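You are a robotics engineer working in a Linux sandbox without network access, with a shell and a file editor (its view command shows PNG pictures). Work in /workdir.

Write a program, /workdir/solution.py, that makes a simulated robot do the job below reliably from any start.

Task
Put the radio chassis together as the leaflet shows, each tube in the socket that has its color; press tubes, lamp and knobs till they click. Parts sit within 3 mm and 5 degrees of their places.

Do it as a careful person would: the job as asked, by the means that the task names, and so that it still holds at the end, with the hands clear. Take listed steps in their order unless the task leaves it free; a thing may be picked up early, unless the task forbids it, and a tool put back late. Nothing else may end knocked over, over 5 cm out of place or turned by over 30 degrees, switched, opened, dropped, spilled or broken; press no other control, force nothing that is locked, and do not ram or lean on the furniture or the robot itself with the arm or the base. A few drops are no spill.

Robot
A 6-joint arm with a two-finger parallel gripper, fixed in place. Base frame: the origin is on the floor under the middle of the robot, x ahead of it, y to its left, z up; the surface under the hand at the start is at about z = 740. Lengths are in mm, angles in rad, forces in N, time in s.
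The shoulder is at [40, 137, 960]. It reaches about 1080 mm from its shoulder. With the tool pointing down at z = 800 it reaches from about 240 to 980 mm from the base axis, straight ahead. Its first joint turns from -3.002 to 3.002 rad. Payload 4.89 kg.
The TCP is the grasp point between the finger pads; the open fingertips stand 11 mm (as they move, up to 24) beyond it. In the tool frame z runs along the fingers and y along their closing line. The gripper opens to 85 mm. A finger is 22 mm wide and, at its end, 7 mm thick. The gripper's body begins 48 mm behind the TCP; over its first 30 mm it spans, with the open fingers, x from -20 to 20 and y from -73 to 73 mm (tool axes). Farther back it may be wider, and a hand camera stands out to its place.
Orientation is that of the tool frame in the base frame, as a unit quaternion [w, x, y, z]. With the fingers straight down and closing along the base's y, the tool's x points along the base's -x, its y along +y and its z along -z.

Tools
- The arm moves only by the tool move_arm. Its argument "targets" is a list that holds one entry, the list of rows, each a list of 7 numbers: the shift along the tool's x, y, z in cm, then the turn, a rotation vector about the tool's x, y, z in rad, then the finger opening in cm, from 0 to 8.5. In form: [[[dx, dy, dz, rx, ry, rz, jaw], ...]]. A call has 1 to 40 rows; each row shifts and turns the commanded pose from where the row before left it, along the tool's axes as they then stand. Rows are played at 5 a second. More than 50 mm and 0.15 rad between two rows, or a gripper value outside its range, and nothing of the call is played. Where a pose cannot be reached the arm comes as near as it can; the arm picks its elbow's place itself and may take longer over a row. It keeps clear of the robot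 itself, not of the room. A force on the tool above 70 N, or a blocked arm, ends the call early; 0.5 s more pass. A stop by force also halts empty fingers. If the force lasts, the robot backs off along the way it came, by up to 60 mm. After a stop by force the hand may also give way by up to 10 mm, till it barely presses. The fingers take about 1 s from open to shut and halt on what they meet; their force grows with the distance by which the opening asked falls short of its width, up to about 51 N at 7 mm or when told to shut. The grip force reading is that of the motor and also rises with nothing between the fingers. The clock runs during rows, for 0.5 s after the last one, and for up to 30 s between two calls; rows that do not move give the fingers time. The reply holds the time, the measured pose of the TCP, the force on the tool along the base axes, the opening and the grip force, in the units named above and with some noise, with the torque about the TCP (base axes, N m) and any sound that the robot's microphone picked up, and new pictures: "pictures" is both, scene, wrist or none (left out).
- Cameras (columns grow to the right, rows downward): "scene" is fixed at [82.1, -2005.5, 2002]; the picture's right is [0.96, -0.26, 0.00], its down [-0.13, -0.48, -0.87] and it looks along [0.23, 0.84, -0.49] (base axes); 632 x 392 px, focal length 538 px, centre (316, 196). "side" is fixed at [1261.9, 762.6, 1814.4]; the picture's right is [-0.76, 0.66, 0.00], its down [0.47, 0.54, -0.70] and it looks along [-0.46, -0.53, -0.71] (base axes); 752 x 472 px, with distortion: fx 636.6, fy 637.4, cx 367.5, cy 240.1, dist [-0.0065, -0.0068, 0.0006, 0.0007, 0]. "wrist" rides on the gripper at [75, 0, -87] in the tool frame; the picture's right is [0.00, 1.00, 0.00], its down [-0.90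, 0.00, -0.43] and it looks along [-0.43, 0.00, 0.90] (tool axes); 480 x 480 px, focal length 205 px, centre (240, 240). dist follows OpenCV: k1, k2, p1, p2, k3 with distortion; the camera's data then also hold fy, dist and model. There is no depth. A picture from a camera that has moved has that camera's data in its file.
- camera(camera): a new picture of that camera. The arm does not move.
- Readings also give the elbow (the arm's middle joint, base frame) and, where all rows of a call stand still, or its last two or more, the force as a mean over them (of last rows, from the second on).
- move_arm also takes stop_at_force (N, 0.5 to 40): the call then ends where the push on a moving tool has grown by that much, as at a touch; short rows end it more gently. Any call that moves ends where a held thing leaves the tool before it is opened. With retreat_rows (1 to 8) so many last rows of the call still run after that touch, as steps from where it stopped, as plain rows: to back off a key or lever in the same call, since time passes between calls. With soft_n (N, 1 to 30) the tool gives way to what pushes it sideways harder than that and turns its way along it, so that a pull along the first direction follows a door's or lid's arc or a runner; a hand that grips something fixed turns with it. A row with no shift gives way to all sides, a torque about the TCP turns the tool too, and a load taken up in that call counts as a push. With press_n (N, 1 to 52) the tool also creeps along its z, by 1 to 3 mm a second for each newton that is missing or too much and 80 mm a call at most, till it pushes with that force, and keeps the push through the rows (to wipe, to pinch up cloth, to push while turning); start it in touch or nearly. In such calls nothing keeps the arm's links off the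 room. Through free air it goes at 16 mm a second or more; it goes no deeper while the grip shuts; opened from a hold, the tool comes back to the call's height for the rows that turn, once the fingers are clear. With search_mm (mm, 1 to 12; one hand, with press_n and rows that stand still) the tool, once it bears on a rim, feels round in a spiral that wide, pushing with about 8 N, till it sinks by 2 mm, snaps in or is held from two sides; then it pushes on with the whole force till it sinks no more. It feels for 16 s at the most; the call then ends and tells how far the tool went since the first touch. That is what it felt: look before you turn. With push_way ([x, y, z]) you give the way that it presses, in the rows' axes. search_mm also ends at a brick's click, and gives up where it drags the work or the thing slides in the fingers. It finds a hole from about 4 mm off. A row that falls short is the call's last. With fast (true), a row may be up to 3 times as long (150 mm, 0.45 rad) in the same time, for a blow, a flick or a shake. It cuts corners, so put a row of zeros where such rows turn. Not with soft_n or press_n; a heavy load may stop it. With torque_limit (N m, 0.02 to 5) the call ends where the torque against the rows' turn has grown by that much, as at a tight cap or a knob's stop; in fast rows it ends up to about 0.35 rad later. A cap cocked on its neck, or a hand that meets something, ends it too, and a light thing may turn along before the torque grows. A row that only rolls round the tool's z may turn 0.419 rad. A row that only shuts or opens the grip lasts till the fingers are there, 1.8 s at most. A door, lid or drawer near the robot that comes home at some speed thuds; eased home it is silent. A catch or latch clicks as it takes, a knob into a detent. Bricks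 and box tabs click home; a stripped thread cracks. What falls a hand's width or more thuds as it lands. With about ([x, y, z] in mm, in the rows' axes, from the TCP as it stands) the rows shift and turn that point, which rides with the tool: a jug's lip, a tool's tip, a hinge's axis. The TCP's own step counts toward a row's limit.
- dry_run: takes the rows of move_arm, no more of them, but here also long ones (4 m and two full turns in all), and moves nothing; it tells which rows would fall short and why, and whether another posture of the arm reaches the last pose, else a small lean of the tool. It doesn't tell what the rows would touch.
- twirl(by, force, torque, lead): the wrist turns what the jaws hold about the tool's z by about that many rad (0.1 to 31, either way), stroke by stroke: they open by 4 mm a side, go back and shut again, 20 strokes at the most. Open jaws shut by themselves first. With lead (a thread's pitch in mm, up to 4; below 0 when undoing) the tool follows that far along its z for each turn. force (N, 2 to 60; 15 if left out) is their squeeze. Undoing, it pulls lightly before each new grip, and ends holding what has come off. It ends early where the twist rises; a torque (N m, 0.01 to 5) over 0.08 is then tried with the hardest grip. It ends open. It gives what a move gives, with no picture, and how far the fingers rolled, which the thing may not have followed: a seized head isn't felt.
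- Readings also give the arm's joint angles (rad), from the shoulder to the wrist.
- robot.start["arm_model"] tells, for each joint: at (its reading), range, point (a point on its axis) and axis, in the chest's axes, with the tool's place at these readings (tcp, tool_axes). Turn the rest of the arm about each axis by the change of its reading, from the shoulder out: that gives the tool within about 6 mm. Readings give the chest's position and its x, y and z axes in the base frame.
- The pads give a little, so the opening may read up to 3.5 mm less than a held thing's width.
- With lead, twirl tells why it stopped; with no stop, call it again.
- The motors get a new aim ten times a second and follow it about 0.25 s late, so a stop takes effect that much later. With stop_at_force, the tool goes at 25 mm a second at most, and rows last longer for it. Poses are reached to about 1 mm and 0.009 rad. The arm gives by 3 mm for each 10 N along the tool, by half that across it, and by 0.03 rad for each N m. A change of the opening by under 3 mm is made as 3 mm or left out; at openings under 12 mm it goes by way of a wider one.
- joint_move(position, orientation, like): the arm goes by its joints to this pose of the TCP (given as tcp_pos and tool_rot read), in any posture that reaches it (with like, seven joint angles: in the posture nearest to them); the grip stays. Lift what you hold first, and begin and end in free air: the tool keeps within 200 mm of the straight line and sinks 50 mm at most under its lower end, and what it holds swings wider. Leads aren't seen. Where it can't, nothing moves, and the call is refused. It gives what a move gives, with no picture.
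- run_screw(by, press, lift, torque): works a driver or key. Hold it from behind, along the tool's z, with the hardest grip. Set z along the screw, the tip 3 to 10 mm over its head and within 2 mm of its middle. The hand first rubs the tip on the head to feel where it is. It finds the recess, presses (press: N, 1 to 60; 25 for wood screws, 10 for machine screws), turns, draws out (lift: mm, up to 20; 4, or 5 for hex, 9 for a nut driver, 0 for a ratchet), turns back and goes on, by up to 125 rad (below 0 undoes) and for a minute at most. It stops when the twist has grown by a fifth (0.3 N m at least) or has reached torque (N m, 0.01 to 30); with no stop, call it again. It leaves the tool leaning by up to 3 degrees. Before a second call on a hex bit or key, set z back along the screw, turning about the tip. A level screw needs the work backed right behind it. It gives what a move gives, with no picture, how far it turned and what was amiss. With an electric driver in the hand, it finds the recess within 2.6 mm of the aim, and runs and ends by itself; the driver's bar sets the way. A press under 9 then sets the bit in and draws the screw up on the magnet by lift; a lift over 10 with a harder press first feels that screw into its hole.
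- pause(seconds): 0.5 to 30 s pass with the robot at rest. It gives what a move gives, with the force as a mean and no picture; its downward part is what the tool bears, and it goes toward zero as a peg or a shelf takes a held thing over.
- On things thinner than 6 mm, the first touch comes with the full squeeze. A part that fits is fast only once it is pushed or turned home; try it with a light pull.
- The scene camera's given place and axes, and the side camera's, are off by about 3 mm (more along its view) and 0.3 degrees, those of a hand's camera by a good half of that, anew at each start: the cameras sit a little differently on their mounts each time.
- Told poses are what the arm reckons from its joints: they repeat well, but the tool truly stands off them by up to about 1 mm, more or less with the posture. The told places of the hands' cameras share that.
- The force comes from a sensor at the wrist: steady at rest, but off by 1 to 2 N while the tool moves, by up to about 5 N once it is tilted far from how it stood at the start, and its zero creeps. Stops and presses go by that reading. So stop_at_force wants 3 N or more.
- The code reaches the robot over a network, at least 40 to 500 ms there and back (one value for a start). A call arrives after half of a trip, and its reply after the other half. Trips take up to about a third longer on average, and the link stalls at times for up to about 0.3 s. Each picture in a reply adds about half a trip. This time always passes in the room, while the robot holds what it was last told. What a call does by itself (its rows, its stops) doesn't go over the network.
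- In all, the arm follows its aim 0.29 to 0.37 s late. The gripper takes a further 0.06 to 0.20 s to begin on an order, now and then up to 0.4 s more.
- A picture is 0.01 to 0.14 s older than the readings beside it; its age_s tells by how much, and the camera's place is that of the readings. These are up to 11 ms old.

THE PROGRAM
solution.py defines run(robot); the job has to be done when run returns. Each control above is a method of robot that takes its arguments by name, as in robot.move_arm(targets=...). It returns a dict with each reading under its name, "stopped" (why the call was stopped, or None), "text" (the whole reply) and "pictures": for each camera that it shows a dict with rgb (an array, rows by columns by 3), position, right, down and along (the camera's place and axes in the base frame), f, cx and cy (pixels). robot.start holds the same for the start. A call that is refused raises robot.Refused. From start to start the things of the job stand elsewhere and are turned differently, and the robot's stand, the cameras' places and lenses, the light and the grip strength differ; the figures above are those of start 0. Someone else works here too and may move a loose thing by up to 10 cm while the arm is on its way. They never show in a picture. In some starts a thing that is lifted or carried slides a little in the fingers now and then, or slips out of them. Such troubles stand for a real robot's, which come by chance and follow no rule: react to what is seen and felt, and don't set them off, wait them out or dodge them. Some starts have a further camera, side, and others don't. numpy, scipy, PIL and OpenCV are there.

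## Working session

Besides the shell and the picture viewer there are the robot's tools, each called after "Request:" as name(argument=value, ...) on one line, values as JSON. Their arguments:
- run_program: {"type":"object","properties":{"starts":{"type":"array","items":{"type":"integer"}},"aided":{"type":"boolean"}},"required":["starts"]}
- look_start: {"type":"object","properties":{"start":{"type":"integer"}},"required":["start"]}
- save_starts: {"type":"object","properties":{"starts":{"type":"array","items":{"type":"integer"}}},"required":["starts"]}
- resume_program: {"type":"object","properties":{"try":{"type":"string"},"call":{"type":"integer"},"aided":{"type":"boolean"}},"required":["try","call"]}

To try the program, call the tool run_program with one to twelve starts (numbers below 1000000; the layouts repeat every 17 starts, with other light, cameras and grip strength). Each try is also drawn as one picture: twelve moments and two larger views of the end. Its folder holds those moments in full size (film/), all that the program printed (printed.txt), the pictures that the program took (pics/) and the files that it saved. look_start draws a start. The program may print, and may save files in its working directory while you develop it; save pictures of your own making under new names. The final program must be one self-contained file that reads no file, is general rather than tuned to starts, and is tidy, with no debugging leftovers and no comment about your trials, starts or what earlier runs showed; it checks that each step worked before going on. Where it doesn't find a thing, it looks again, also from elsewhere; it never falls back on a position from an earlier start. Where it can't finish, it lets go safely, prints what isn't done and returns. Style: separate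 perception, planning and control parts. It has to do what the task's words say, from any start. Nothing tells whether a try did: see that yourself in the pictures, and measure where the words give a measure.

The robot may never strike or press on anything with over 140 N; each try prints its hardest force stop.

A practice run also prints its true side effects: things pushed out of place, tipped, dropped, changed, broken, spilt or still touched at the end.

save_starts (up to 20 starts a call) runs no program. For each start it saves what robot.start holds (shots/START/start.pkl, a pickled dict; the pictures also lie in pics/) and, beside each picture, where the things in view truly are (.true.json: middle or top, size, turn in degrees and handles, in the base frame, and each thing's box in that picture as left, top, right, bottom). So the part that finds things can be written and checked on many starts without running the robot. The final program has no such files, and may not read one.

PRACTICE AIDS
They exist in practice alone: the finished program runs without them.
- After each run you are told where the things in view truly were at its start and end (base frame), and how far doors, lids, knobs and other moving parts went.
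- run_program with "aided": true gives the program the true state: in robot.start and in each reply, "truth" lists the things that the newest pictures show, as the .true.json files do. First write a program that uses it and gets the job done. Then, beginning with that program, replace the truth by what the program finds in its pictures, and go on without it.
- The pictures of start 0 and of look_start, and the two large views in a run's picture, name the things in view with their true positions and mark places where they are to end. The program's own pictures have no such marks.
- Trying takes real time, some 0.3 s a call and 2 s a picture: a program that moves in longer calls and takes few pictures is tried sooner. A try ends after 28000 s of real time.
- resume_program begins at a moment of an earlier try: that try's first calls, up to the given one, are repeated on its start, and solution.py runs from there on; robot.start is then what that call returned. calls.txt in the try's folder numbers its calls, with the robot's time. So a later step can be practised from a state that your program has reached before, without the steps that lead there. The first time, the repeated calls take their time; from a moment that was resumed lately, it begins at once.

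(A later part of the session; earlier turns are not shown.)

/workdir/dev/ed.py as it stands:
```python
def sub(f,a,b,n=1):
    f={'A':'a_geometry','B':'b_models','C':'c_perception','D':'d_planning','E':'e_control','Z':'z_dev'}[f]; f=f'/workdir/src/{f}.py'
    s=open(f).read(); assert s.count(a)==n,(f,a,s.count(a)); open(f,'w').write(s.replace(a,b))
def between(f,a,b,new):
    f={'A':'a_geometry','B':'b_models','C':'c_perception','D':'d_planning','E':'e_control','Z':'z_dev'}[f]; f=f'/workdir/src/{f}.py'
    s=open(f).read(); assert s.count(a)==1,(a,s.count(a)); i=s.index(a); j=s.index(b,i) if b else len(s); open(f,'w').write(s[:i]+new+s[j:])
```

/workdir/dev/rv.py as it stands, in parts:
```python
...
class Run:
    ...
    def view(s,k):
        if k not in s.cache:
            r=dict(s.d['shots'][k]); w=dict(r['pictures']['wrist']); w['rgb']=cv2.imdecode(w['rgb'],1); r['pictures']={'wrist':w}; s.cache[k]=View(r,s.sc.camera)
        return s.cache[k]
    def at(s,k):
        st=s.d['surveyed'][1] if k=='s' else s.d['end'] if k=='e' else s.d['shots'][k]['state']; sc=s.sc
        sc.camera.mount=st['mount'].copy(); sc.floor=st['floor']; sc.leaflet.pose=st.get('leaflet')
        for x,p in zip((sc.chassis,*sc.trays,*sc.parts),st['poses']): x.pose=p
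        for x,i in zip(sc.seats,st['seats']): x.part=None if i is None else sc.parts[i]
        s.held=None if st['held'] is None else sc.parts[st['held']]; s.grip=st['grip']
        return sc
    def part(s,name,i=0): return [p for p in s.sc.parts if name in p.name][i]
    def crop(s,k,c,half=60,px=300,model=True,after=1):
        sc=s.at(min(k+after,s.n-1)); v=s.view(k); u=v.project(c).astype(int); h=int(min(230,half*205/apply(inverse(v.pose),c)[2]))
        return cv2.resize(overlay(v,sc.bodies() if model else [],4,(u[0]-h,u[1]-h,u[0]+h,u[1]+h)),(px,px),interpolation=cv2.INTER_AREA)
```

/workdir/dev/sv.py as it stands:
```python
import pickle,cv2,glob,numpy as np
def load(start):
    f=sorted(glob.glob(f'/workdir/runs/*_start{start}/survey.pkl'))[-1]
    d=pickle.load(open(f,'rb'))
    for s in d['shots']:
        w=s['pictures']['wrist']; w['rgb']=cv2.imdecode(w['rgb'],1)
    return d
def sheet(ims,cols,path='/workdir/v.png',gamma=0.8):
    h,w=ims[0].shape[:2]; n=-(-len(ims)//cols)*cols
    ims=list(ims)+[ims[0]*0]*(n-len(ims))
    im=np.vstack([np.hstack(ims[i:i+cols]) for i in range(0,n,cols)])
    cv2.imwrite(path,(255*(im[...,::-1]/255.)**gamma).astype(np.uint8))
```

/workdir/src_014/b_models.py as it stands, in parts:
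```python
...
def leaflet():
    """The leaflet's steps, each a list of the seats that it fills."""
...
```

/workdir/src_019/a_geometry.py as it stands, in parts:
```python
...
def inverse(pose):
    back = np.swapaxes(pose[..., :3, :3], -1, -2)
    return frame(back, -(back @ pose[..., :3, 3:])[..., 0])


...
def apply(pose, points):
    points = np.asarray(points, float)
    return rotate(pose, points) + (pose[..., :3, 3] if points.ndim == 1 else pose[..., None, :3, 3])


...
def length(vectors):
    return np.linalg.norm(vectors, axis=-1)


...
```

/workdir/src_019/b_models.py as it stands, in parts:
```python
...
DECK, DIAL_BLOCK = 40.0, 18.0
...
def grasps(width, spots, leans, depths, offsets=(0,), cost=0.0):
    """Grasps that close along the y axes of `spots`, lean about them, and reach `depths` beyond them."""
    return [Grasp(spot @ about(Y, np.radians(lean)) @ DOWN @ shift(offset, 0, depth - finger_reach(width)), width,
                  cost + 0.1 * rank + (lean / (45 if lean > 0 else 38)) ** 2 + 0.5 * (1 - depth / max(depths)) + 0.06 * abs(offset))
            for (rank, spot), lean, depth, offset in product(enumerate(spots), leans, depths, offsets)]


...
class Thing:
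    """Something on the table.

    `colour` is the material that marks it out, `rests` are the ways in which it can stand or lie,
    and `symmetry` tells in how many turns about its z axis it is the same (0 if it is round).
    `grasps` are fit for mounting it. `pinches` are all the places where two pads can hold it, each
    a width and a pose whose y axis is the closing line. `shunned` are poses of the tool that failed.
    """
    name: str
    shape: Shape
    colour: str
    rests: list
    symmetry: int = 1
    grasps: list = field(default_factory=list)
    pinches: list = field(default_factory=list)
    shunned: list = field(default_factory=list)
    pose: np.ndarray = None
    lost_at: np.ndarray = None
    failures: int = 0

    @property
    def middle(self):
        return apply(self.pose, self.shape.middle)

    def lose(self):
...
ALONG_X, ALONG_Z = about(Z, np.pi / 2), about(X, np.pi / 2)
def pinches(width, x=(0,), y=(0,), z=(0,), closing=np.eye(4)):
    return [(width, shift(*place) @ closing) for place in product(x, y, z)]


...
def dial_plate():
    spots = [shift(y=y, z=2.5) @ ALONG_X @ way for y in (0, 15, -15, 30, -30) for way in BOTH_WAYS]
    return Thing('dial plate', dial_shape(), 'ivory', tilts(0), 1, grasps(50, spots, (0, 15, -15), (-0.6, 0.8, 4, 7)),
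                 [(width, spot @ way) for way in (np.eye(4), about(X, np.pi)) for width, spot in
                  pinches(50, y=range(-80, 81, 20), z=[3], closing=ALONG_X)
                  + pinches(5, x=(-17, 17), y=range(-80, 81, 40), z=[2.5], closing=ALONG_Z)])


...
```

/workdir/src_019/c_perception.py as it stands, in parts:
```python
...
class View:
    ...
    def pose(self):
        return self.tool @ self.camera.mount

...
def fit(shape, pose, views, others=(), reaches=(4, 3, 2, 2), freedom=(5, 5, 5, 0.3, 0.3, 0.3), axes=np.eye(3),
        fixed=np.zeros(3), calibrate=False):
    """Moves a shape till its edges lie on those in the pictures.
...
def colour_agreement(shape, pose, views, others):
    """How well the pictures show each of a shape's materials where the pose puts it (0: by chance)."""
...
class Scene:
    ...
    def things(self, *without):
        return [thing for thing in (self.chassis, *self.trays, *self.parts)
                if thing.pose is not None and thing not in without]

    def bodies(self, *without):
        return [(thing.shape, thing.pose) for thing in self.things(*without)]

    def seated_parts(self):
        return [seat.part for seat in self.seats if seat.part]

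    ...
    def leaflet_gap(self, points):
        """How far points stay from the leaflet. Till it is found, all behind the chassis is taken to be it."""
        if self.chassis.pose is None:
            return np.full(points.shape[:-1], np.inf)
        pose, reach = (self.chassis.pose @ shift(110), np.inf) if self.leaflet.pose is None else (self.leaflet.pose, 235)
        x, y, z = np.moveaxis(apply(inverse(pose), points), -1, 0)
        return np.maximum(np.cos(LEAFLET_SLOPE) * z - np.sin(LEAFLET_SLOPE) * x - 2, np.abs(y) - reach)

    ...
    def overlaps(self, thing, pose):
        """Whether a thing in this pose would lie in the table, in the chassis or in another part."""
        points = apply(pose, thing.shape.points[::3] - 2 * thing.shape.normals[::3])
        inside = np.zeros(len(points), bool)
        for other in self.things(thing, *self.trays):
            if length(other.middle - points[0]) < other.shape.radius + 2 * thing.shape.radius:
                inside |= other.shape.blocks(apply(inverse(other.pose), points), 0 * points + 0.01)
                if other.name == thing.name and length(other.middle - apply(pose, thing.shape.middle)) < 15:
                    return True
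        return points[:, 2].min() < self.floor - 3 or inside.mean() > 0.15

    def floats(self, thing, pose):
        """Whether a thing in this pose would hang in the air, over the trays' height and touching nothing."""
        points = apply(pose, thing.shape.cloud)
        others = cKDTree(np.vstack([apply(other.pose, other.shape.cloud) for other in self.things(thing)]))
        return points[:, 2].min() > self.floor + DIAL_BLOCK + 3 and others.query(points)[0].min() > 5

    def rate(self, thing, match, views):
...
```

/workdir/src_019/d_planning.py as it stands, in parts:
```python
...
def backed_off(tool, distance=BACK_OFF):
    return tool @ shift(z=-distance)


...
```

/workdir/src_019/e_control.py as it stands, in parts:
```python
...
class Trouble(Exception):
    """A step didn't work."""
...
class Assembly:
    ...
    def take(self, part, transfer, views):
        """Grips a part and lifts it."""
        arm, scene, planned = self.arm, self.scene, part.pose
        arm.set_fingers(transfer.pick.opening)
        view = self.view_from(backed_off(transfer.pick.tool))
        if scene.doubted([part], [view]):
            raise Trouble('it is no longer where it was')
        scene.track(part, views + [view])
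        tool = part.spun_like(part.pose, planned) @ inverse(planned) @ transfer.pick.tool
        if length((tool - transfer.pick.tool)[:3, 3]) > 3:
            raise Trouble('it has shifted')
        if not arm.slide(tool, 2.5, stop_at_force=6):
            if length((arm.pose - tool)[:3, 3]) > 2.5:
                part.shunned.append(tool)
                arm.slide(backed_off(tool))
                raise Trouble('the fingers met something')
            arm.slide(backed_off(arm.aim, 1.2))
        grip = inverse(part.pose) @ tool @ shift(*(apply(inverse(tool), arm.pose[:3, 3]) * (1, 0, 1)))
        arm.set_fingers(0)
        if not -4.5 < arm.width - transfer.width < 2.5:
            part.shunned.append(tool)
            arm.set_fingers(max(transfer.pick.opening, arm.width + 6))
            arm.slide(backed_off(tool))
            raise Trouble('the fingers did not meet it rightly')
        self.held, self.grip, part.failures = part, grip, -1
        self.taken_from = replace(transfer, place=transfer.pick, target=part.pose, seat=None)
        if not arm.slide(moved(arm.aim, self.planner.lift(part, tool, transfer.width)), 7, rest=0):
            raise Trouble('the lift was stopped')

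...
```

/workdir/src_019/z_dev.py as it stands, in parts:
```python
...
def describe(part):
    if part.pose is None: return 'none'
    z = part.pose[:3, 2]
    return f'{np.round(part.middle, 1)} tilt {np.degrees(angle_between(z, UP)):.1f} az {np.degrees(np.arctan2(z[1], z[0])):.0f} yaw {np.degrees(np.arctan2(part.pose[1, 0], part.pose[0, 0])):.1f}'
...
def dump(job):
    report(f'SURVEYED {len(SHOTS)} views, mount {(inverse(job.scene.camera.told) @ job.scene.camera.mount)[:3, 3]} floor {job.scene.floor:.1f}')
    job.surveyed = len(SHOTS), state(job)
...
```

```bash
cd /workdir/dev; cat > show.py <<'EOF'
"""show.py run:part:k,k,k ... : crops round a part"""
from rv import *
ims=[]
for a in sys.argv[1:]:
    name,pn,ks=a.split(':'); r=Run(name); ks=list(map(int,ks.split(','))); r.at(min(ks[-1]+1,r.n-1)); p=r.part(pn.rstrip('01'),int(pn[-1]) if pn[-1] in '01' else 0); c=p.middle if p.pose is not None else p.lost_at
    print(name,describe(p),'chassis frame',apply(inverse(r.sc.chassis.pose),c),'leaflet',None if r.sc.leaflet.pose is None else apply(inverse(r.sc.leaflet.pose),c))
    print([t for t in r.d['shots'][ks[-1]].get('truth',[]) if pn.split()[0].rstrip('01') in t['name']])
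    for k in ks:
        try: ims.append(r.crop(k,c,110,380))
        except Exception: ims.append(np.zeros((380,380,3),np.uint8))
sheet(ims,4)
EOF
python show.py 019_start413:black:90,92,93,94 019_start413:shield1:181,183,185,186 019_start417:black:87,89,90,91 019_start417:dial:230,233,234,235
```

```text
019_start413 [1064.6  -26.3  758.6] tilt 82.8 az -100 yaw -77.0 chassis frame [115.01  43.66  18.11] leaflet [-41.79  48.49  17.28]
[{'name': 'black radio tube', 'centre': [1066.0, -26.0, 759.0], 'size': [38.0, 38.0, 90.0], 'yaw': -5.0, 'tilt': 82, 'foot_top_z': [728.0, 790.0]}]
019_start413 [951.1 -62.8 809.4] tilt 0.0 az -175 yaw 7.2 chassis frame [ 4.  0. 69.] leaflet [-150.68   -0.16   68.15]
[{'name': 'tube shield', 'centre': [952.0, -63.0, 809.0], 'size': [41.0, 39.0, 58.0], 'yaw': 61.0, 'tilt': 0, 'foot_top_z': [780.0, 838.0]}, {'name': 'tube shield', 'centre': [678.0, 23.0, 760.0], 'size': [41.0, 39.0, 58.0], 'yaw': 160.0, 'tilt': 90, 'foot_top_z': [734.0, 785.0]}]
019_start417 [989.   28.2 798.5] tilt 91.4 az 2 yaw -124.2 chassis frame [54.55 85.39 58.08] leaflet [-127.36  179.85   58.08]
[{'name': 'black radio tube', 'centre': [989.0, 28.0, 799.0], 'size': [38.0, 38.0, 90.0], 'yaw': -88.0, 'tilt': 90, 'foot_top_z': [773.0, 825.0]}]
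019_start417 [ 788.9 -203.1  746.8] tilt 2.6 az 90 yaw -20.4 chassis frame [-157.93 -134.68    6.47] leaflet [-363.27  -14.76    6.34]
[{'name': 'dial plate', 'centre': [789.0, -203.0, 747.0], 'size': [176.0, 50.0, 5.0], 'yaw': -110.0, 'tilt': 3, 'foot_top_z': [740.0, 753.0]}, {'name': 'dial lamp', 'centre': [884.0, -73.0, 795.0], 'size': [14.0, 14.0, 30.0], 'yaw': 133.0, 'tilt': 0, 'foot_top_z': [780.0, 811.0]}]
```

View /workdir/v.png

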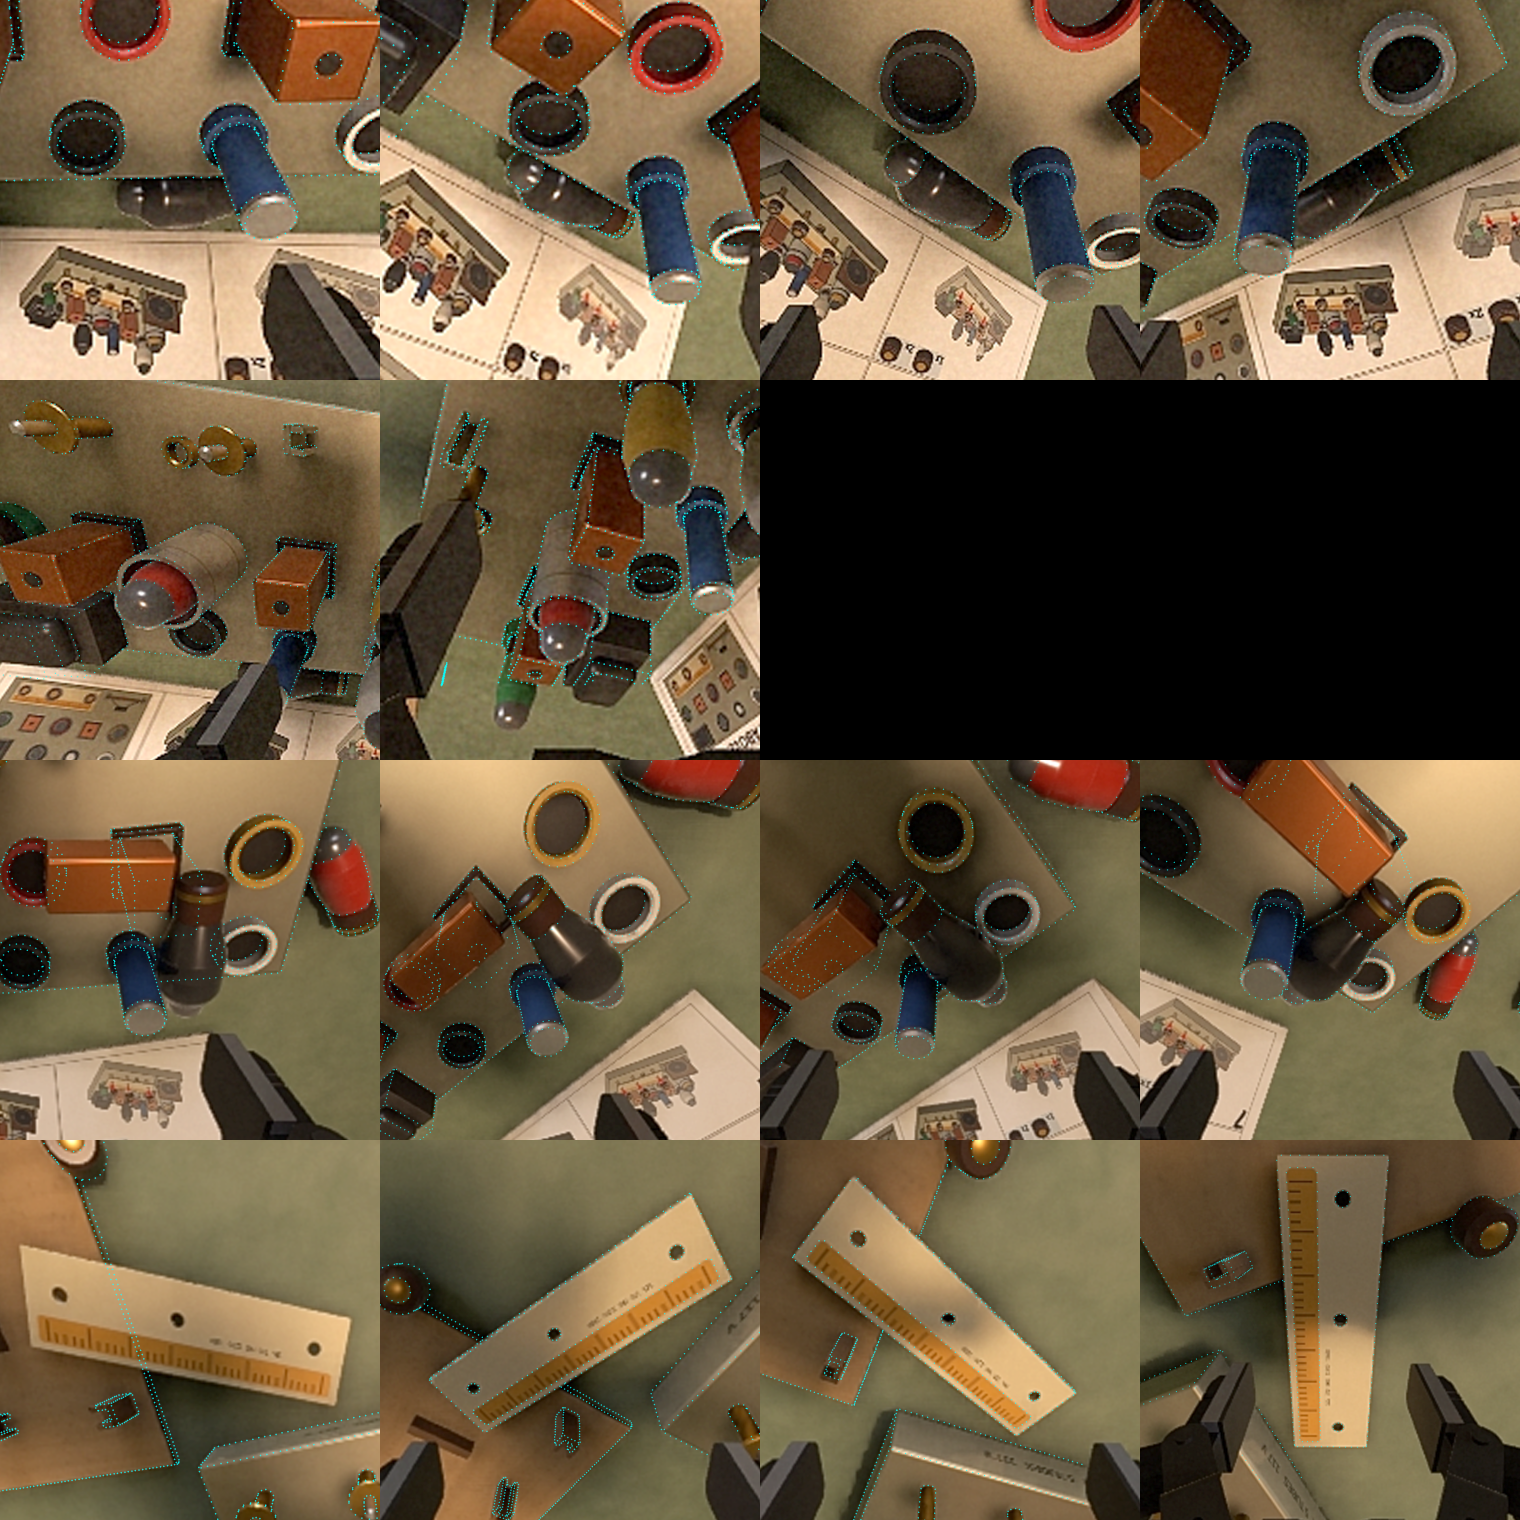

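```bash
cd /workdir/dev; awk '/view 232$/,/view 242$/' ../runs/019_start417/log.txt | grep -v 'watch $' | cut -c1-220; echo; awk '/view 85$/,/view 92$/' ../runs/019_start417/log.txt | grep -v '^    #'| cut -c1-220; echo; awk '/view 183$/,/view 197$/' ../runs/019_start413/log.txt | grep -v 'watch $' | cut -c1-220
```

```text
    view 232
  found dial plate 1.03 [ 788.9 -203.1  746.7] tilt 2.6 az 89 yaw -20.4
  track dial plate True 0.86 n1403 foot [0. 0. 0.] deg [-0.  0. -0.]
    #593 t2560 [ 784.2 -193.7  872.3] e[0.2 0.1 0.1] r0.004 F[ 0.04  1.45 -0.28] w85.1 g0.1 pictures 
    view 233
    #594 t2566 [ 778.9 -206.5  872.5] e[-0.  -0.2  0.3] r0.004 F[0.6  0.69 0.07] w85.1 g0.1 pictures 
    view 234
  track dial plate True 0.81 n568 foot [ 0.  -0.1  0. ] deg [ 0.  -0.1  0. ]
PLAN dial plate [ 788.9 -203.2  746.8] tilt 2.6 az 92 yaw -20.3 lean 3>0 seat cost 0.7 open 66 w 50
    #595 t2569 [ 778.9 -206.5  872.5] e[-0.  -0.1  0.2] r0.002 F[0.64 0.65 0.08] w65.9 g0.2  
    #596 t2574 [ 789.1 -199.9  813.4] e[0.3 0.3 0.3] r0.006 F[-0.36  0.3  -0.25] w65.9 g0.1 pictures 
    view 235
  track dial plate True 0.85 n805 foot [0. 0. 0.] deg [-0.   0.1 -0. ]
    #597 t2579 [ 789.9 -202.1  767.7] e[ 0.9  0.  -0.5] r0.003 F[-0.04  0.31  0.17] w65.9 g0.1 stop_at_force 
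    #598 t2582 [ 789.6 -202.7  772.8] e[ 0.6 -0.6  4.6] r0.003 F[-0.77  0.87  7.81] w0.0 g34.7  
    #599 t2585 [ 789.9 -202.8  772.5] e[ 0.9 -0.7  4.3] r0.003 F[-0.07  0.41  0.39] w65.9 g0.0  
    #600 t2587 [ 789.2 -200.6  812.5] e[ 0.2 -0.5 -0.6] r0.003 F[-0.03  0.75 -0.59] w65.9 g0.0  
TROUBLE dial plate: the fingers did not meet it rightly
    #601 t2592 [ 789.5 -199.9  910.6] e[0.5 0.2 0.2] r0.003 F[ 0.42  0.81 -0.23] w65.9 g0.1 stop_at_force 
    #602 t2596 [ 780.3 -206.6  872.2] e[ 1.3 -0.3  0. ] r0.004 F[0.14 1.   0.67] w65.9 g0.0 pictures 
    view 236
    #603 t2602 [ 785.1 -193.9  872.5] e[ 1.  -0.   0.3] r0.007 F[ 0.06  0.7  -0.17] w65.9 g0.0 pictures 
    view 237
  track dial plate True 0.80 n567 foot [-1.1 -0.9 -0.2] deg [-0.1 -0.3  0.2]
PLAN dial plate [ 787.8 -204.   746.6] tilt 2.8 az 95 yaw -20.1 lean 3>0 seat cost 0.8 open 66 w 50
    #604 t2604 [ 785.1 -194.   872.6] e[ 0.5 -0.1  0.3] r0.003 F[ 0.12  0.67 -0.14] w65.9 g0.1  
    #605 t2609 [ 787.9 -200.6  812.9] e[ 0.4  0.3 -0. ] r0.005 F[0.26 0.92 0.03] w65.9 g0.3 pictures 
    view 238
  track dial plate True 0.83 n803 foot [-0.1 -0.   0.1] deg [ 0.1 -0.   0. ]
    #606 t2614 [ 788.1 -202.9  768.3] e[0.5 0.2 0.2] r0.005 F[0.44 0.58 0.14] w65.9 g0.1 stop_at_force 
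    #607 t2616 [ 787.2 -202.5  772.7] e[-0.4  0.6  4.6] r0.004 F[-4.19  2.74  8.6 ] w0.0 g34.6  
    #608 t2619 [ 787.3 -202.5  772.3] e[-0.3  0.6  4.2] r0.005 F[0.24 0.71 0.  ] w66.3 g0.0  
    #609 t2622 [ 787.8 -200.9  813.3] e[0.4 0.1 0.3] r0.005 F[-0.65  0.83 -0.3 ] w66.3 g0.0  
TROUBLE dial plate: the fingers did not meet it rightly
    #610 t2627 [ 787.  -200.5  911.2] e[-0.4  0.5  0.8] r0.005 F[-0.47  0.67 -0.79] w66.3 g0.0 stop_at_force 
    #611 t2631 [ 783.3 -194.3  872.5] e[0.4 0.5 0.4] r0.004 F[-0.03  0.88 -0.3 ] w66.3 g0.2 pictures 
    view 239
    #612 t2637 [ 778.  -207.   872.2] e[0.2 0.3 0.1] r0.003 F[0.19 1.23 0.17] w66.3 g0.0 pictures 
    view 240
  track dial plate True 0.82 n567 foot [ 1.9 -2.1  0.4] deg [-0.1 -0.1 -2.3]
PLAN dial plate [ 789.6 -206.2  747.1] tilt 2.8 az 97 yaw -22.3 lean 3>0 seat cost 0.9 open 66 w 50
    #613 t2639 [ 778.  -207.   872.2] e[0.1 0.1 0. ] r0.002 F[0.17 1.19 0.2 ] w66.3 g0.0  
    #614 t2644 [ 794.6 -189.2  812.6] e[-0.4 -0.1 -0.2] r0.002 F[0.14 0.63 0.04] w66.3 g0.1 pictures 
    view 241
  track dial plate True 0.84 n803 foot [ 0.   0.  -0.1] deg [-0.1  0.  -0. ]
    #615 t2649 [ 795.7 -191.4  766.9] e[ 0.4 -0.2 -0.8] r0.002 F[ 0.03  0.29 -0.33] w66.3 g0.0 stop_at_force 
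    #616 t2652 [ 795.3 -191.1  772.3] e[0.  0.1 4.6] r0.003 F[-2.82  2.1   8.75] w0.0 g35.1  
    #617 t2655 [ 795.4 -191.2  772.1] e[0.1 0.  4.4] r0.003 F[-0.02  0.86 -0.06] w65.5 g0.1  
    #618 t2658 [ 794.7 -189.5  812.2] e[-0.4 -0.5 -0.4] r0.003 F[-0.44  0.45 -0.51] w65.5 g0.0  
TROUBLE dial plate: the fingers did not meet it rightly
    #619 t2663 [ 795.2 -189.1  909.8] e[ 0.1 -0.1 -0.6] r0.003 F[-0.01  0.48  0.08] w65.5 g0.0 stop_at_force 
    #620 t2668 [ 645.2 -463.3  879.5] e[-0.3  0.5 -0.7] r0.006 F[0.34 1.42 0.47] w65.5 g0.0 pictures 
    view 242

    view 85
    view 86
    view 87
    view 88
    view 89
  watch coil  0.24
  found black tube 0.83 [989.   28.5 798.7] tilt 91.2 az 2 yaw -121.4
  track black tube True 0.57 n362 foot [ 0.1 -0.  -0.2] deg [ 0.  -0.   0.1]
    view 90
    view 91
  track black tube True 0.52 n174 foot [-0.1 -0.3  0.2] deg [-0.   0.2 -0.2]
  watch 
TROUBLE black tube: there is no way to take it
    view 92

    view 183
  found shield 0.53 [1114.6  101.5  791.1] tilt 134.2 az 174 yaw -126.0
  track shield True 0.36 n257 foot [ 0.  0. -0.] deg [-0.  0.  0.]
    #432 t1965 [1066.3  112.1  882.9] e[ 0.1 -0.2  0.1] r0.004 F[-0.38 -2.36  1.44] w85.2 g0.0 pictures 
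    view 184
    #433 t1970 [1069.2   83.1  882.4] e[ 0.6  0.  -0.4] r0.007 F[-1.54 -1.99  1.97] w85.2 g0.1 pictures 
    view 185
  track shield True 0.38 n134 foot [-0.8  0.4 -0.2] deg [-1.6 -0.8  1.6]
PLAN shield [1114.1  100.8  790.5] tilt 135.1 az 177 yaw -125.2 lean 47>0 stage cost 6.1 open 46 w 40
    #434 t1974 [1069.2   83.1  882.4] e[ 0.3  0.  -0.2] r0.003 F[-1.6  -2.01  1.95] w46.5 g0.1  
    #435 t1980 [1060.3  120.1  819.8] e[-0.   0.2  0.1] r0.007 F[ 0.76 -0.89  1.5 ] w46.5 g0.0 pictures 
    view 186
  watch shiel 0.25
  track shield False 0.31 n238 foot [-0.2 -0.   0.2] deg [-0.1 -0.3  0.1]
    #436 t1985 [1083.3  111.7  795.9] e[-7.1  5.3  6.9] r0.015 F[1.  1.6 1.7] w46.5 g0.0 stop_at_force stopped in row 17: the force on the tool changed by as much as was asked; the commanded pose now lies on the row's li
    #437 t1987 [1060.5  117.   820.2] e[ 0.2 -2.9  0.5] r0.008 F[ 0.48 -1.95  1.14] w46.5 g0.1  
TROUBLE shield: the fingers met something
    #438 t1993 [1059.8  116.5  911.6] e[-0.5 -3.4  1.1] r0.008 F[ 0.68 -2.28  1.1 ] w46.5 g0.0 stop_at_force 
    #439 t1996 [1065.5  108.2  883.2] e[-0.2 -3.5  0.9] r0.012 F[ 0.06 -1.67  1.88] w46.5 g0.1 pictures 
    view 187
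    #440 t2001 [1067.6   81.2  883.2] e[-0.4 -1.2  0.9] r0.007 F[-2.13 -2.95  1.19] w46.5 g0.1 pictures 
    view 188
  track shield True 0.39 n133 foot [-0.3 -0.4 -0.1] deg [-0.6 -0.2  0.6]
PLAN shield [1113.8   99.9  790.3] tilt 135.3 az 178 yaw -124.9 lean 47>0 stage cost 2.5 open 50 w 40
    #441 t2008 [1067.6   81.2  883.1] e[-0.2 -0.6  0.4] r0.004 F[-1.97 -3.42  1.39] w50.5 g0.0  
    #442 t2014 [1067.5  116.7  827.3] e[ 0.3 -0.9  0.2] r0.006 F[ 0.95 -2.06  1.63] w50.5 g0.0 pictures 
    view 189
  watch shiel 0.17
  track shield False 0.29 n237 foot [-0.1 -0.5  0.1] deg [-0.1  0.   0.1]
    #443 t2018 [1088.2  108.5  806.9] e[-9.5  3.7 10.3] r0.011 F[ 2.5 -0.8  2.4] w50.5 g0.1 stop_at_force stopped in row 15: the force on the tool changed by as much as was asked; the commanded pose now lies on the row's
    #444 t2021 [1066.8  117.2  826.9] e[-0.4 -0.4 -0.2] r0.019 F[ 0.46 -2.7   0.94] w50.5 g0.1  
TROUBLE shield: the fingers met something
    #445 t2026 [1066.6  116.2  910.1] e[-0.6 -1.4 -0.4] r0.019 F[-0.07 -1.7   0.96] w50.5 g0.1 stop_at_force 
    #446 t2029 [1064.7  109.7  881.4] e[-0.7 -1.2 -0.7] r0.016 F[-1.4  -1.24  2.35] w50.5 g0.0 pictures 
    view 190
    #447 t2034 [1067.6   81.3  881.8] e[-0.1 -0.3 -0.3] r0.007 F[-1.72 -1.42  1.63] w50.5 g0.0 pictures 
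    view 191
  track shield True 0.47 n128 foot [-0.1 -0.9  0.9] deg [ 1.8 -1.4 -1.8]
PLAN shield [1114.3  100.4  790.8] tilt 136.6 az 174 yaw -126.7 lean 47>0 stage cost 2.5 open 56 w 40
    #448 t2041 [1067.7   81.3  881.9] e[ 0.  -0.2 -0. ] r0.007 F[-1.67 -1.45  1.29] w56.5 g0.1  
    #449 t2046 [1084.7  103.2  854.2] e[-0.3 -0.2 -0.2] r0.008 F[-0.88 -2.44  2.27] w56.5 g0.0 pictures 
    view 192
  watch shiel 0.24
  track shield False 0.33 n231 foot [ 0.4  0.2 -1.3] deg [-0.2  2.2  0.4]
    #450 t2052 [1117.7   99.8  823.2] e[ 0.1 -0.2 -0.3] r0.008 F[-0.36 -1.34  2.27] w56.5 g0.1 stop_at_force 
    #451 t2055 [1117.7   99.9  822.5] e[ 0.1 -0.1 -1. ] r0.008 F[-0.53 -1.37  2.46] w0.0 g32.1  
    #452 t2057 [1117.7   99.9  822.5] e[ 0.1 -0.1 -1. ] r0.008 F[-0.59 -1.4   2.56] w55.5 g0.1  
    #453 t2060 [1084.9  103.   853.4] e[-0.1 -0.4 -1. ] r0.008 F[-0.77 -2.73  1.75] w55.5 g0.0  
TROUBLE shield: the fingers did not meet it rightly
    #454 t2064 [1085.7  103.2  910.1] e[ 0.7 -0.2 -0.4] r0.008 F[-0.47 -1.6   1.43] w55.5 g0.1 stop_at_force 
    #455 t2069 [810.7 369.5 873. ] e[-0.6 -0.7 -1. ] r0.004 F[-1.06 -0.6  -0.16] w55.5 g0.0 pictures 
    view 193
    #456 t2075 [816.3 357.6 873.8] e[ 0.1 -0.  -0.2] r0.002 F[-1.11 -0.23 -0.21] w55.5 g0.0 pictures 
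    view 194
  track lamp True 0.65 n117 foot [-0.3 -0.1 -0.3] deg [-0.1  1.1 -0.7]
PLAN lamp [820.9 366.9 747.1] tilt 87.9 az -178 yaw -179.5 lean 43>45 seat cost 3.6 open 20 w 14
    #457 t2083 [816.3 357.6 873.8] e[ 0.1 -0.  -0.1] r0.001 F[-1.06 -0.17 -0.2 ] w19.5 g0.0  
    #458 t2090 [775.4 364.8 802.3] e[-0.2 -0.3  0.1] r0.002 F[-1.45 -2.52  2.64] w19.5 g0.0 pictures 
    view 195
  track lamp True 0.61 n171 foot [-0.  -0.1  0.4] deg [ 0.  -1.1 -0.2]
    #459 t2096 [804.2 366.2 771.1] e[-1.5 -0.1  2.1] r0.008 F[-4.36 -2.45  6.29] w19.5 g0.0 stop_at_force stopped in row 20: the force on the tool changed by as much as was asked; the commanded pose now lies on the row's
    #460 t2098 [774.3 365.1 801.3] e[-0.2 -0.1 -0. ] r0.003 F[-0.95 -2.51  1.39] w19.5 g0.1  
TROUBLE lamp: the fingers met something
    #461 t2104 [773.1 364.9 910.1] e[-1.4 -0.3 -0.4] r0.003 F[-1.38 -1.96  1.88] w19.5 g0.1 stop_at_force 
    #462 t2109 [809.5 370.4 873.3] e[-1.5  0.2 -0.7] r0.003 F[-1.06 -0.79  0.16] w19.5 g0.0 pictures 
    view 196
    #463 t2115 [815.9 358.1 874.5] e[0.  0.4 0.5] r0.004 F[-1.49 -1.    0.52] w19.5 g0.1 pictures 
    view 197
```

```bash
cd /workdir/dev; for f in ../runs/015*/log.txt; do echo $f; awk '/DROP dial/,/SEATED dial|PLAN small/' $f | grep -v 'watch $' | grep -A7 'PLAN dial' | grep 'PLAN\|stop_at\|g[34]' | cut -c1-170 | head -12; done; grep -h -A6 "PLAN dial" ../runs/014_start308/log.txt | cut -c1-170
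```

```text
../runs/015_start324/log.txt
../runs/015_start329/log.txt
PLAN dial plate [ 712.2 -353.7  761.5] tilt 0.0 az -68 yaw 0.3 lean 0>0 seat cost 0.3 open 66 w 50
    #815 t3258 [ 713.  -354.   774.6] e[ 0.6 -0.3 -0.5] r0.005 F[ 1.53 -1.07 -0.37] w66.3 g0.0 stop_at_force 
    #816 t3260 [ 713.  -354.   774.8] e[ 0.6 -0.3 -0.3] r0.004 F[ 1.3  -0.95 -0.13] w50.0 g40.1  
    #817 t3262 [ 712.9 -353.9  809.1] e[ 0.5 -0.2 -1. ] r0.005 F[ 1.5 -1.  -1.5] w50.0 g40.8  
../runs/015_start333/log.txt
PLAN dial plate [ 659.4 -332.2  761.9] tilt 0.0 az 32 yaw 1.8 lean 0>0 seat cost 0.5 open 66 w 50
    #715 t2955 [ 658.2 -317.5  775.1] e[-0.9 -0.2 -0.2] r0.005 F[-1.12  0.56  0.87] w66.0 g0.1 stop_at_force stops so far: 1, the hardest at 70 N
    #716 t2956 [ 658.3 -317.9  778.5] e[-0.8 -0.6  3.2] r0.010 F[-4.45  0.3   8.03] w50.4 g44.7  stops so far: 1, the hardest at 70 N
    #717 t2959 [ 658.5 -317.3  810. ] e[-0.6 -0.  -0.3] r0.002 F[-1.6  0.4  0. ] w50.4 g44.2  stops so far: 1, the hardest at 70 N
../runs/015_start337/log.txt
PLAN dial plate [ 620.3 -389.5  760.4] tilt 0.0 az 53 yaw 0.4 lean 0>0 seat cost 0.8 open 66 w 50
    #548 t2169 [ 620.2 -389.8  782.1] e[-0.1 -0.2  0.5] r0.006 F[-2.43  0.78  1.66] w66.0 g0.0 stop_at_force 
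    #549 t2171 [ 620.6 -389.8  781. ] e[ 0.3 -0.2 -0.6] r0.006 F[-0.3   0.13  0.3 ] w49.9 g48.1  
    #550 t2173 [ 620.7 -389.8  816.2] e[ 0.4 -0.2 -0.4] r0.006 F[ 0.3 -0.1 -0.6] w49.9 g48.1  
PLAN dial plate [ 609.7 -455.8  762.5] tilt 0.0 az -71 yaw -0.1 lean 0>0 seat cost 0.7 open 66 w 50
    #280 t1132 [ 610.2 -456.   864.1] e[ 0.4  0.2 -0.5] r0.003 F[-0.24  1.56 -0.25] w66.1 g0.2  
    #281 t1141 [ 610.2 -470.4  821.5] e[0.6 0.4 0.2] r0.005 F[-0.57  0.9  -0.26] w66.1 g0.1 pictures 
    view 117
  watch 
  track dial plate True 0.69 n729 foot [-0.1  0.   0.2] deg [-0.  0.  0.]
    #282 t1146 [ 610.2 -470.5  776. ] e[ 0.7  0.3 -0.4] r0.005 F[-0.31  1.72  0.07] w66.1 g0.1 stop_at_force 
```

```bash
cd /workdir/dev; python - <<'EOF'
from ed import *
sub('B',"grasps(50, spots, (0, 15, -15), (-0.6, 0.8, 4, 7)),","grasps(50, spots, (0, 15, -15), (-0.7, 1.8, 4.3)),")
sub('B',"""                  + pinches(5, x=(-17, 17), y=range(-80, 81, 40), z=[2.5], closing=ALONG_Z)])""","""                  + pinches(5, x=(-17, 17), y=range(-80, 81, 40), z=[2.5], closing=ALONG_Z)], sink=2.7)""")
sub('B',"""    pinches: list = field(default_factory=list)
""","""    pinches: list = field(default_factory=list)
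    sink: float = 0.0
""")
sub('B',"""    a width and a pose whose y axis is the closing line. `shunned` are poses of the tool that failed.
""","""    a width and a pose whose y axis is the closing line. On a thin thing the fingers `sink` deeper than
    they are planned to, as they may brush what it lies on. `shunned` are poses of the tool that failed.
""")
sub('E',"""            raise Trouble('it has shifted')
""","""            raise Trouble('it has shifted')
        tool = backed_off(tool, -part.sink)
""")
sub('C','''        """Whether a thing in this pose would hang in the air, over the trays' height and touching nothing."""
        points = apply(pose, thing.shape.cloud)
        others = cKDTree(np.vstack([apply(other.pose, other.shape.cloud) for other in self.things(thing)]))
        return points[:, 2].min() > self.floor + DIAL_BLOCK + 3 and others.query(points)[0].min() > 5
''','''        """Whether a thing in this pose would hang in the air, touching nothing and higher than a tray could hold it."""
        points = apply(pose, thing.shape.cloud)
        others = cKDTree(np.vstack([apply(other.pose, other.shape.cloud) for other in self.things(thing)]))
        on_tray = any(tray.pose is None or length(points - tray.middle).min() < 160 for tray in self.trays)
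        return points[:, 2].min() > self.floor + 4 + on_tray * DIAL_BLOCK and others.query(points)[0].min() > 5
''')
sub('C','''        """Whether a thing in this pose would lie in the table, in the chassis or in another part."""
        points = apply(pose, thing.shape.points[::3] - 2 * thing.shape.normals[::3])
        inside = np.zeros(len(points), bool)
''','''        """Whether a thing in this pose would lie in the table, the leaflet, the chassis or another part."""
        points = apply(pose, thing.shape.points[::3] - 2 * thing.shape.normals[::3])
        inside = (self.leaflet_gap(points) < -5) & (self.leaflet.pose is not None)
''')
EOF
cat > t63.py <<'EOF'
"""single-view supports of known parts, labelled by the truth"""
from rv import *
KEY={'coil can':'coil can','capacitor':'capacitor','shield':'shield','lamp':'lamp','speaker':'speaker','dial plate':'dial plate','large knob':'large','small knob':'small'}
rows=[]; rng=np.random.default_rng(0)
for name in sys.argv[2:]:
    r=Run(name); k=30
    groups=[]; cur=[]
    for k in range(30,r.n):
        s=r.d['shots'][k]
        if cur and (s['call']-r.d['shots'][cur[-1]]['call']>2 or s['state']['held'] is not None or len(cur)==5): groups.append(cur); cur=[]
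        if s['state']['held'] is None: cur.append(k)
    for g in groups:
        if len(g)<2: continue
        sc=r.at(g[0]); T=[t for k in g for t in r.d['shots'][k]['truth']]
        for p in sc.parts:
            if p.pose is None: continue
            key=KEY.get(p.name,p.name.split()[0]); ts=[t for t in T if key in t['name']]
            n=len({tuple(np.round(np.array(t['centre'])/6)) for t in ts}); twins=sum(q.name==p.name for q in sc.parts)
            if not ts: continue
            d=min(length(np.array(t['centre'])-p.middle) for t in ts)
            if d>5 and n<twins: continue
            seated=p in sc.seated_parts()
            if d<5 and rng.random()>(.5 if len(g)>2 else .15): continue
            per=[]
            for k in g:
                v=r.view(k); size=p.shape.radius
                if length(v.pose[:3,3]-p.middle)>260+2*size: continue
                m=fit(p.shape,p.pose,[v],sc.bodies(p),(3,2),(1.5,)*3+(2/size,)*3)
                if m.count>=max(size,20): per.append((m.support,m.count,colour_agreement(p.shape,p.pose,[v],sc.bodies(p))))
            if per: rows.append((name,g[0],len(g),p.name,seated,d,np.array(per)))
        r.cache.clear()
    print(name,len(rows),flush=True)
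pickle.dump(rows,open(f'r{sys.argv[1]}.pkl','wb'))
EOF
(OMP_NUM_THREADS=1 python t63.py 0 019_start413 019_start417 015_start324 015_start329 > o0.txt 2>&1 &) ; OMP_NUM_THREADS=1 timeout 560 python t63.py 1 019_start419 019_start424 015_start333 015_start337 > o1.txt 2>&1; sleep 10; cat o0.txt o1.txt
```

```text
019_start413 123
019_start417 258
015_start324 518
015_start329 770
019_start419 122
019_start424 279
015_start333 548
015_start337 722
```

```bash
cd /workdir/dev; cat > t64.py <<'EOF'
from lib import *
from collections import Counter
R=pickle.load(open('r0.pkl','rb'))+pickle.load(open('r1.pkl','rb'))
def stat(a): return np.average(a[:,0],weights=a[:,1]),np.average(a[:,2],weights=a[:,1]),a[:,0].max()
print('displaced')
for r in R:
    if r[5]>5: print(*r[:5],'%.0f'%r[5],len(r[6]),'n%.0f'%r[6][:,1].sum(),np.round(stat(r[6]),2))
print('in place, lowest')
G=[r for r in R if r[5]<=5]
for r in sorted(G,key=lambda r:stat(r[6])[0]+.15*stat(r[6])[1])[:40]: print(*r[:5],'%.0f'%r[5],len(r[6]),'n%.0f'%r[6][:,1].sum(),np.round(stat(r[6]),2))
print(len(G))
EOF
python t64.py
```

```text
displaced
019_start413 98 3 white tube False 22 3 n288 [0.23 0.03 0.27]
019_start413 184 3 shield False 232 3 n238 [0.36 1.54 0.56]
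019_start413 187 3 shield False 231 3 n236 [0.31 1.39 0.53]
019_start413 190 3 shield False 230 3 n230 [0.33 1.53 0.5 ]
019_start417 33 5 red tube False 27 5 n432 [ 0.07 -1.    0.08]
019_start417 85 5 coil can True 24 5 n480 [0.18 0.95 0.24]
019_start417 90 5 coil can True 24 2 n195 [0.12 0.1  0.12]
019_start417 97 2 coil can True 24 1 n83 [0.13 0.34 0.13]
019_start417 101 3 coil can True 24 1 n96 [0.21 0.09 0.21]
019_start417 104 5 coil can True 24 1 n75 [0.14 1.3  0.14]
015_start324 77 5 coil can False 28 1 n52 [0.35 1.01 0.35]
015_start324 85 4 coil can True 28 3 n232 [0.09 0.3  0.12]
015_start324 89 5 coil can True 28 5 n399 [0.13 0.25 0.22]
015_start324 94 4 coil can True 28 4 n350 [0.15 0.73 0.18]
015_start324 100 3 coil can True 28 1 n55 [ 0.2 -0.1  0.2]
015_start324 104 4 coil can True 28 1 n90 [0.1  0.49 0.1 ]
015_start324 108 5 coil can True 38 5 n459 [0.19 0.24 0.26]
015_start324 113 3 coil can True 38 3 n278 [0.14 0.11 0.16]
015_start324 118 2 coil can True 38 1 n47 [0.23 0.12 0.23]
015_start324 123 3 coil can True 38 2 n159 [0.14 0.03 0.14]
015_start324 127 5 coil can True 38 5 n394 [0.13 0.05 0.25]
015_start324 136 2 coil can True 38 1 n75 [ 0.16 -0.33  0.16]
015_start324 141 4 coil can True 38 1 n90 [0.12 0.15 0.12]
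015_start324 145 5 coil can True 38 5 n397 [0.14 0.01 0.22]
015_start324 154 4 coil can True 38 1 n87 [ 0.16 -0.43  0.16]
015_start324 158 5 coil can True 38 5 n341 [0.11 0.02 0.24]
015_start324 158 5 gold tube False 176 3 n236 [ 0.02 -1.38  0.03]
015_start324 163 5 coil can True 38 5 n377 [ 0.18 -0.14  0.37]
015_start324 168 5 coil can True 38 1 n90 [ 0.08 -1.3   0.08]
015_start324 173 5 coil can True 38 1 n101 [0.26 0.03 0.26]
015_start324 178 5 gold tube False 203 2 n209 [ 0.02 -1.38  0.02]
015_start324 183 5 coil can True 38 2 n201 [ 0.16 -0.24  0.18]
015_start324 183 5 gold tube False 203 1 n101 [ 0.01 -1.38  0.01]
015_start324 188 5 gold tube False 203 2 n204 [ 0.04 -1.38  0.04]
015_start324 202 3 coil can True 38 2 n160 [0.18 0.02 0.18]
015_start324 205 5 coil can True 38 5 n347 [ 0.17 -0.04  0.39]
015_start324 210 3 coil can True 38 2 n121 [0.22 0.31 0.36]
015_start324 215 5 coil can True 38 1 n75 [ 0.1 -0.3  0.1]
015_start324 228 5 coil can True 38 5 n410 [ 0.21 -0.33  0.31]
015_start324 233 5 coil can True 38 1 n101 [ 0.27 -0.03  0.27]
015_start324 238 5 coil can True 38 1 n101 [0.27 0.04 0.27]
015_start324 248 5 coil can True 38 2 n202 [ 0.17 -0.35  0.21]
015_start324 264 5 coil can True 38 5 n415 [0.07 0.09 0.12]
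015_start324 315 5 coil can False 16 5 n437 [0.11 0.3  0.27]
015_start324 373 3 lamp False 7 3 n167 [0.11 0.46 0.19]
015_start329 33 5 shield False 157 5 n447 [ 0.03 -0.43  0.07]
015_start329 67 5 coil can False 25 5 n438 [0.16 0.67 0.34]
015_start329 88 4 coil can False 29 1 n52 [0.43 1.48 0.43]
015_start329 101 4 coil can True 29 1 n90 [0.07 0.46 0.07]
015_start329 118 5 coil can True 29 5 n417 [0.12 0.34 0.18]
015_start329 123 5 coil can True 29 5 n396 [0.23 0.09 0.29]
015_start329 128 5 coil can True 29 1 n97 [0.14 0.   0.14]
015_start329 143 5 coil can True 29 1 n79 [0.21 0.53 0.21]
015_start329 154 3 coil can True 29 1 n73 [ 0.16 -0.33  0.16]
015_start329 164 3 coil can True 28 1 n75 [ 0.15 -0.27  0.15]
015_start329 167 5 coil can True 28 3 n241 [0.17 0.86 0.21]
015_start329 180 5 coil can True 28 2 n165 [0.2  0.58 0.34]
015_start329 180 5 green tube False 119 5 n371 [ 0.3  -0.37  0.4 ]
015_start329 185 5 coil can True 28 2 n154 [0.11 0.71 0.12]
015_start329 284 5 shield False 430 2 n109 [ 0.29 -0.81  0.3 ]
015_start329 339 5 shield False 709 4 n297 [0.18 0.13 0.23]
015_start329 354 5 shield False 655 3 n280 [ 0.04 -0.46  0.06]
015_start329 369 5 shield False 655 4 n311 [ 0.07 -0.52  0.14]
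015_start329 382 5 lamp False 62 5 n276 [ 0.04 -1.38  0.06]
019_start419 87 4 coil can False 17 1 n52 [0.33 1.67 0.33]
019_start419 91 5 coil can True 22 5 n467 [0.13 0.13 0.32]
019_start419 96 3 coil can True 22 3 n240 [0.07 0.31 0.08]
019_start419 100 3 coil can True 22 1 n89 [ 0.06 -0.63  0.06]
019_start419 108 5 coil can True 22 5 n440 [0.13 0.53 0.3 ]
019_start419 108 5 red tube False 24 5 n450 [ 0.11 -0.9   0.17]
019_start419 113 5 coil can True 22 5 n437 [0.24 0.89 0.42]
019_start419 118 5 coil can True 22 1 n100 [ 0.11 -0.69  0.11]
019_start419 123 5 coil can True 22 1 n90 [0.04 0.02 0.04]
019_start419 128 5 red tube False 24 1 n84 [ 0.1  -0.88  0.1 ]
019_start419 133 5 coil can True 22 3 n196 [0.24 1.02 0.32]
019_start419 133 5 red tube False 24 2 n188 [ 0.07 -0.93  0.08]
019_start419 143 2 coil can True 22 1 n88 [ 0.05 -0.68  0.05]
019_start419 149 5 coil can True 22 1 n81 [0.12 0.46 0.12]
019_start419 149 5 red tube False 24 5 n470 [ 0.08 -0.83  0.13]
019_start424 70 5 red tube False 68 5 n462 [ 0.03 -1.38  0.04]
019_start424 161 5 lamp False 210 5 n277 [ 0.06 -1.39  0.12]
015_start333 72 5 shield False 10 2 n208 [ 0.08 -0.14  0.11]
015_start333 158 5 gold tube False 126 3 n263 [ 0.05 -1.35  0.06]
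015_start333 208 2 gold tube False 5 2 n182 [0.2  1.04 0.26]
015_start333 393 5 small knob False 50 2 n99 [0.73 2.25 0.78]
015_start337 33 5 green tube False 282 2 n176 [ 0.05 -1.12  0.07]
015_start337 72 5 coil can False 25 5 n522 [0.14 0.43 0.38]
015_start337 167 5 coil can True 18 2 n159 [0.19 0.76 0.24]
015_start337 167 5 red tube False 26 5 n457 [ 0.13 -0.84  0.22]
015_start337 172 5 coil can True 18 2 n74 [0.13 2.42 0.15]
in place, lowest
015_start329 154 3 white tube False 5 3 n297 [0.15 0.93 0.22]
019_start424 259 5 speaker True 2 1 n136 [0.23 0.69 0.23]
015_start333 253 5 shield False 3 1 n112 [0.38 0.   0.38]
015_start333 223 5 shield False 3 1 n112 [0.4  0.05 0.4 ]
015_start329 466 3 dial plate True 1 1 n117 [ 0.49 -0.37  0.49]
015_start333 133 5 shield False 1 1 n112 [ 0.5  -0.29  0.5 ]
015_start333 103 5 shield False 1 1 n111 [ 0.51 -0.28  0.51]
015_start333 368 3 shield True 2 2 n175 [0.45 0.13 0.46]
015_start324 178 5 shield False 1 2 n110 [ 0.5  -0.11  0.53]
015_start333 287 4 shield False 3 3 n331 [0.47 0.13 0.6 ]
019_start413 202 3 coil can True 1 1 n38 [0.38 0.74 0.38]
015_start333 204 3 shield False 3 2 n129 [0.43 0.45 0.47]
015_start324 243 5 shield False 1 2 n111 [ 0.5  -0.03  0.54]
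019_start424 209 5 shield False 1 1 n90 [0.48 0.12 0.48]
015_start333 273 5 shield False 3 1 n44 [ 0.5  -0.01  0.5 ]
019_start413 137 3 red tube False 4 3 n276 [0.26 1.61 0.33]
015_start333 393 5 small knob False 1 4 n199 [0.43 0.48 0.81]
019_start424 259 5 shield True 1 1 n94 [0.5 0.1 0.5]
019_start424 274 5 shield True 1 1 n93 [0.53 0.06 0.53]
019_start417 263 3 dial plate False 4 3 n723 [0.36 1.25 0.4 ]
019_start417 239 3 dial plate False 3 3 n803 [0.39 1.03 0.43]
015_start329 309 5 shield True 1 1 n73 [0.5  0.43 0.5 ]
015_start324 364 5 coil can False 1 1 n96 [ 0.58 -0.13  0.58]
015_start329 364 5 shield True 1 2 n180 [0.52 0.27 0.55]
019_start413 238 3 dial plate True 1 1 n101 [0.57 0.05 0.57]
015_start333 199 5 shield False 3 1 n77 [0.52 0.42 0.52]
015_start329 257 3 speaker False 1 1 n76 [0.43 1.01 0.43]
019_start424 254 5 speaker True 2 5 n871 [0.37 1.4  0.53]
015_start329 115 3 shield False 1 1 n75 [0.57 0.09 0.57]
019_start419 207 4 shield False 1 1 n78 [0.55 0.23 0.55]
019_start413 228 5 speaker True 2 5 n757 [0.38 1.41 0.49]
015_start333 263 5 shield False 3 2 n196 [0.45 0.95 0.53]
019_start417 268 3 dial plate False 4 3 n614 [0.42 1.14 0.46]
015_start329 334 5 shield True 1 2 n179 [0.53 0.43 0.54]
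015_start324 274 5 speaker False 1 1 n97 [0.41 1.27 0.41]
015_start329 299 5 shield True 1 2 n180 [0.55 0.28 0.6 ]
015_start329 128 5 black tube True 1 1 n91 [0.31 1.93 0.31]
015_start324 258 5 shield False 1 3 n326 [0.6  0.02 0.69]
015_start333 177 5 shield False 1 2 n154 [0.59 0.08 0.59]
015_start324 154 4 green tube False 2 1 n77 [0.41 1.27 0.41]
1402
```

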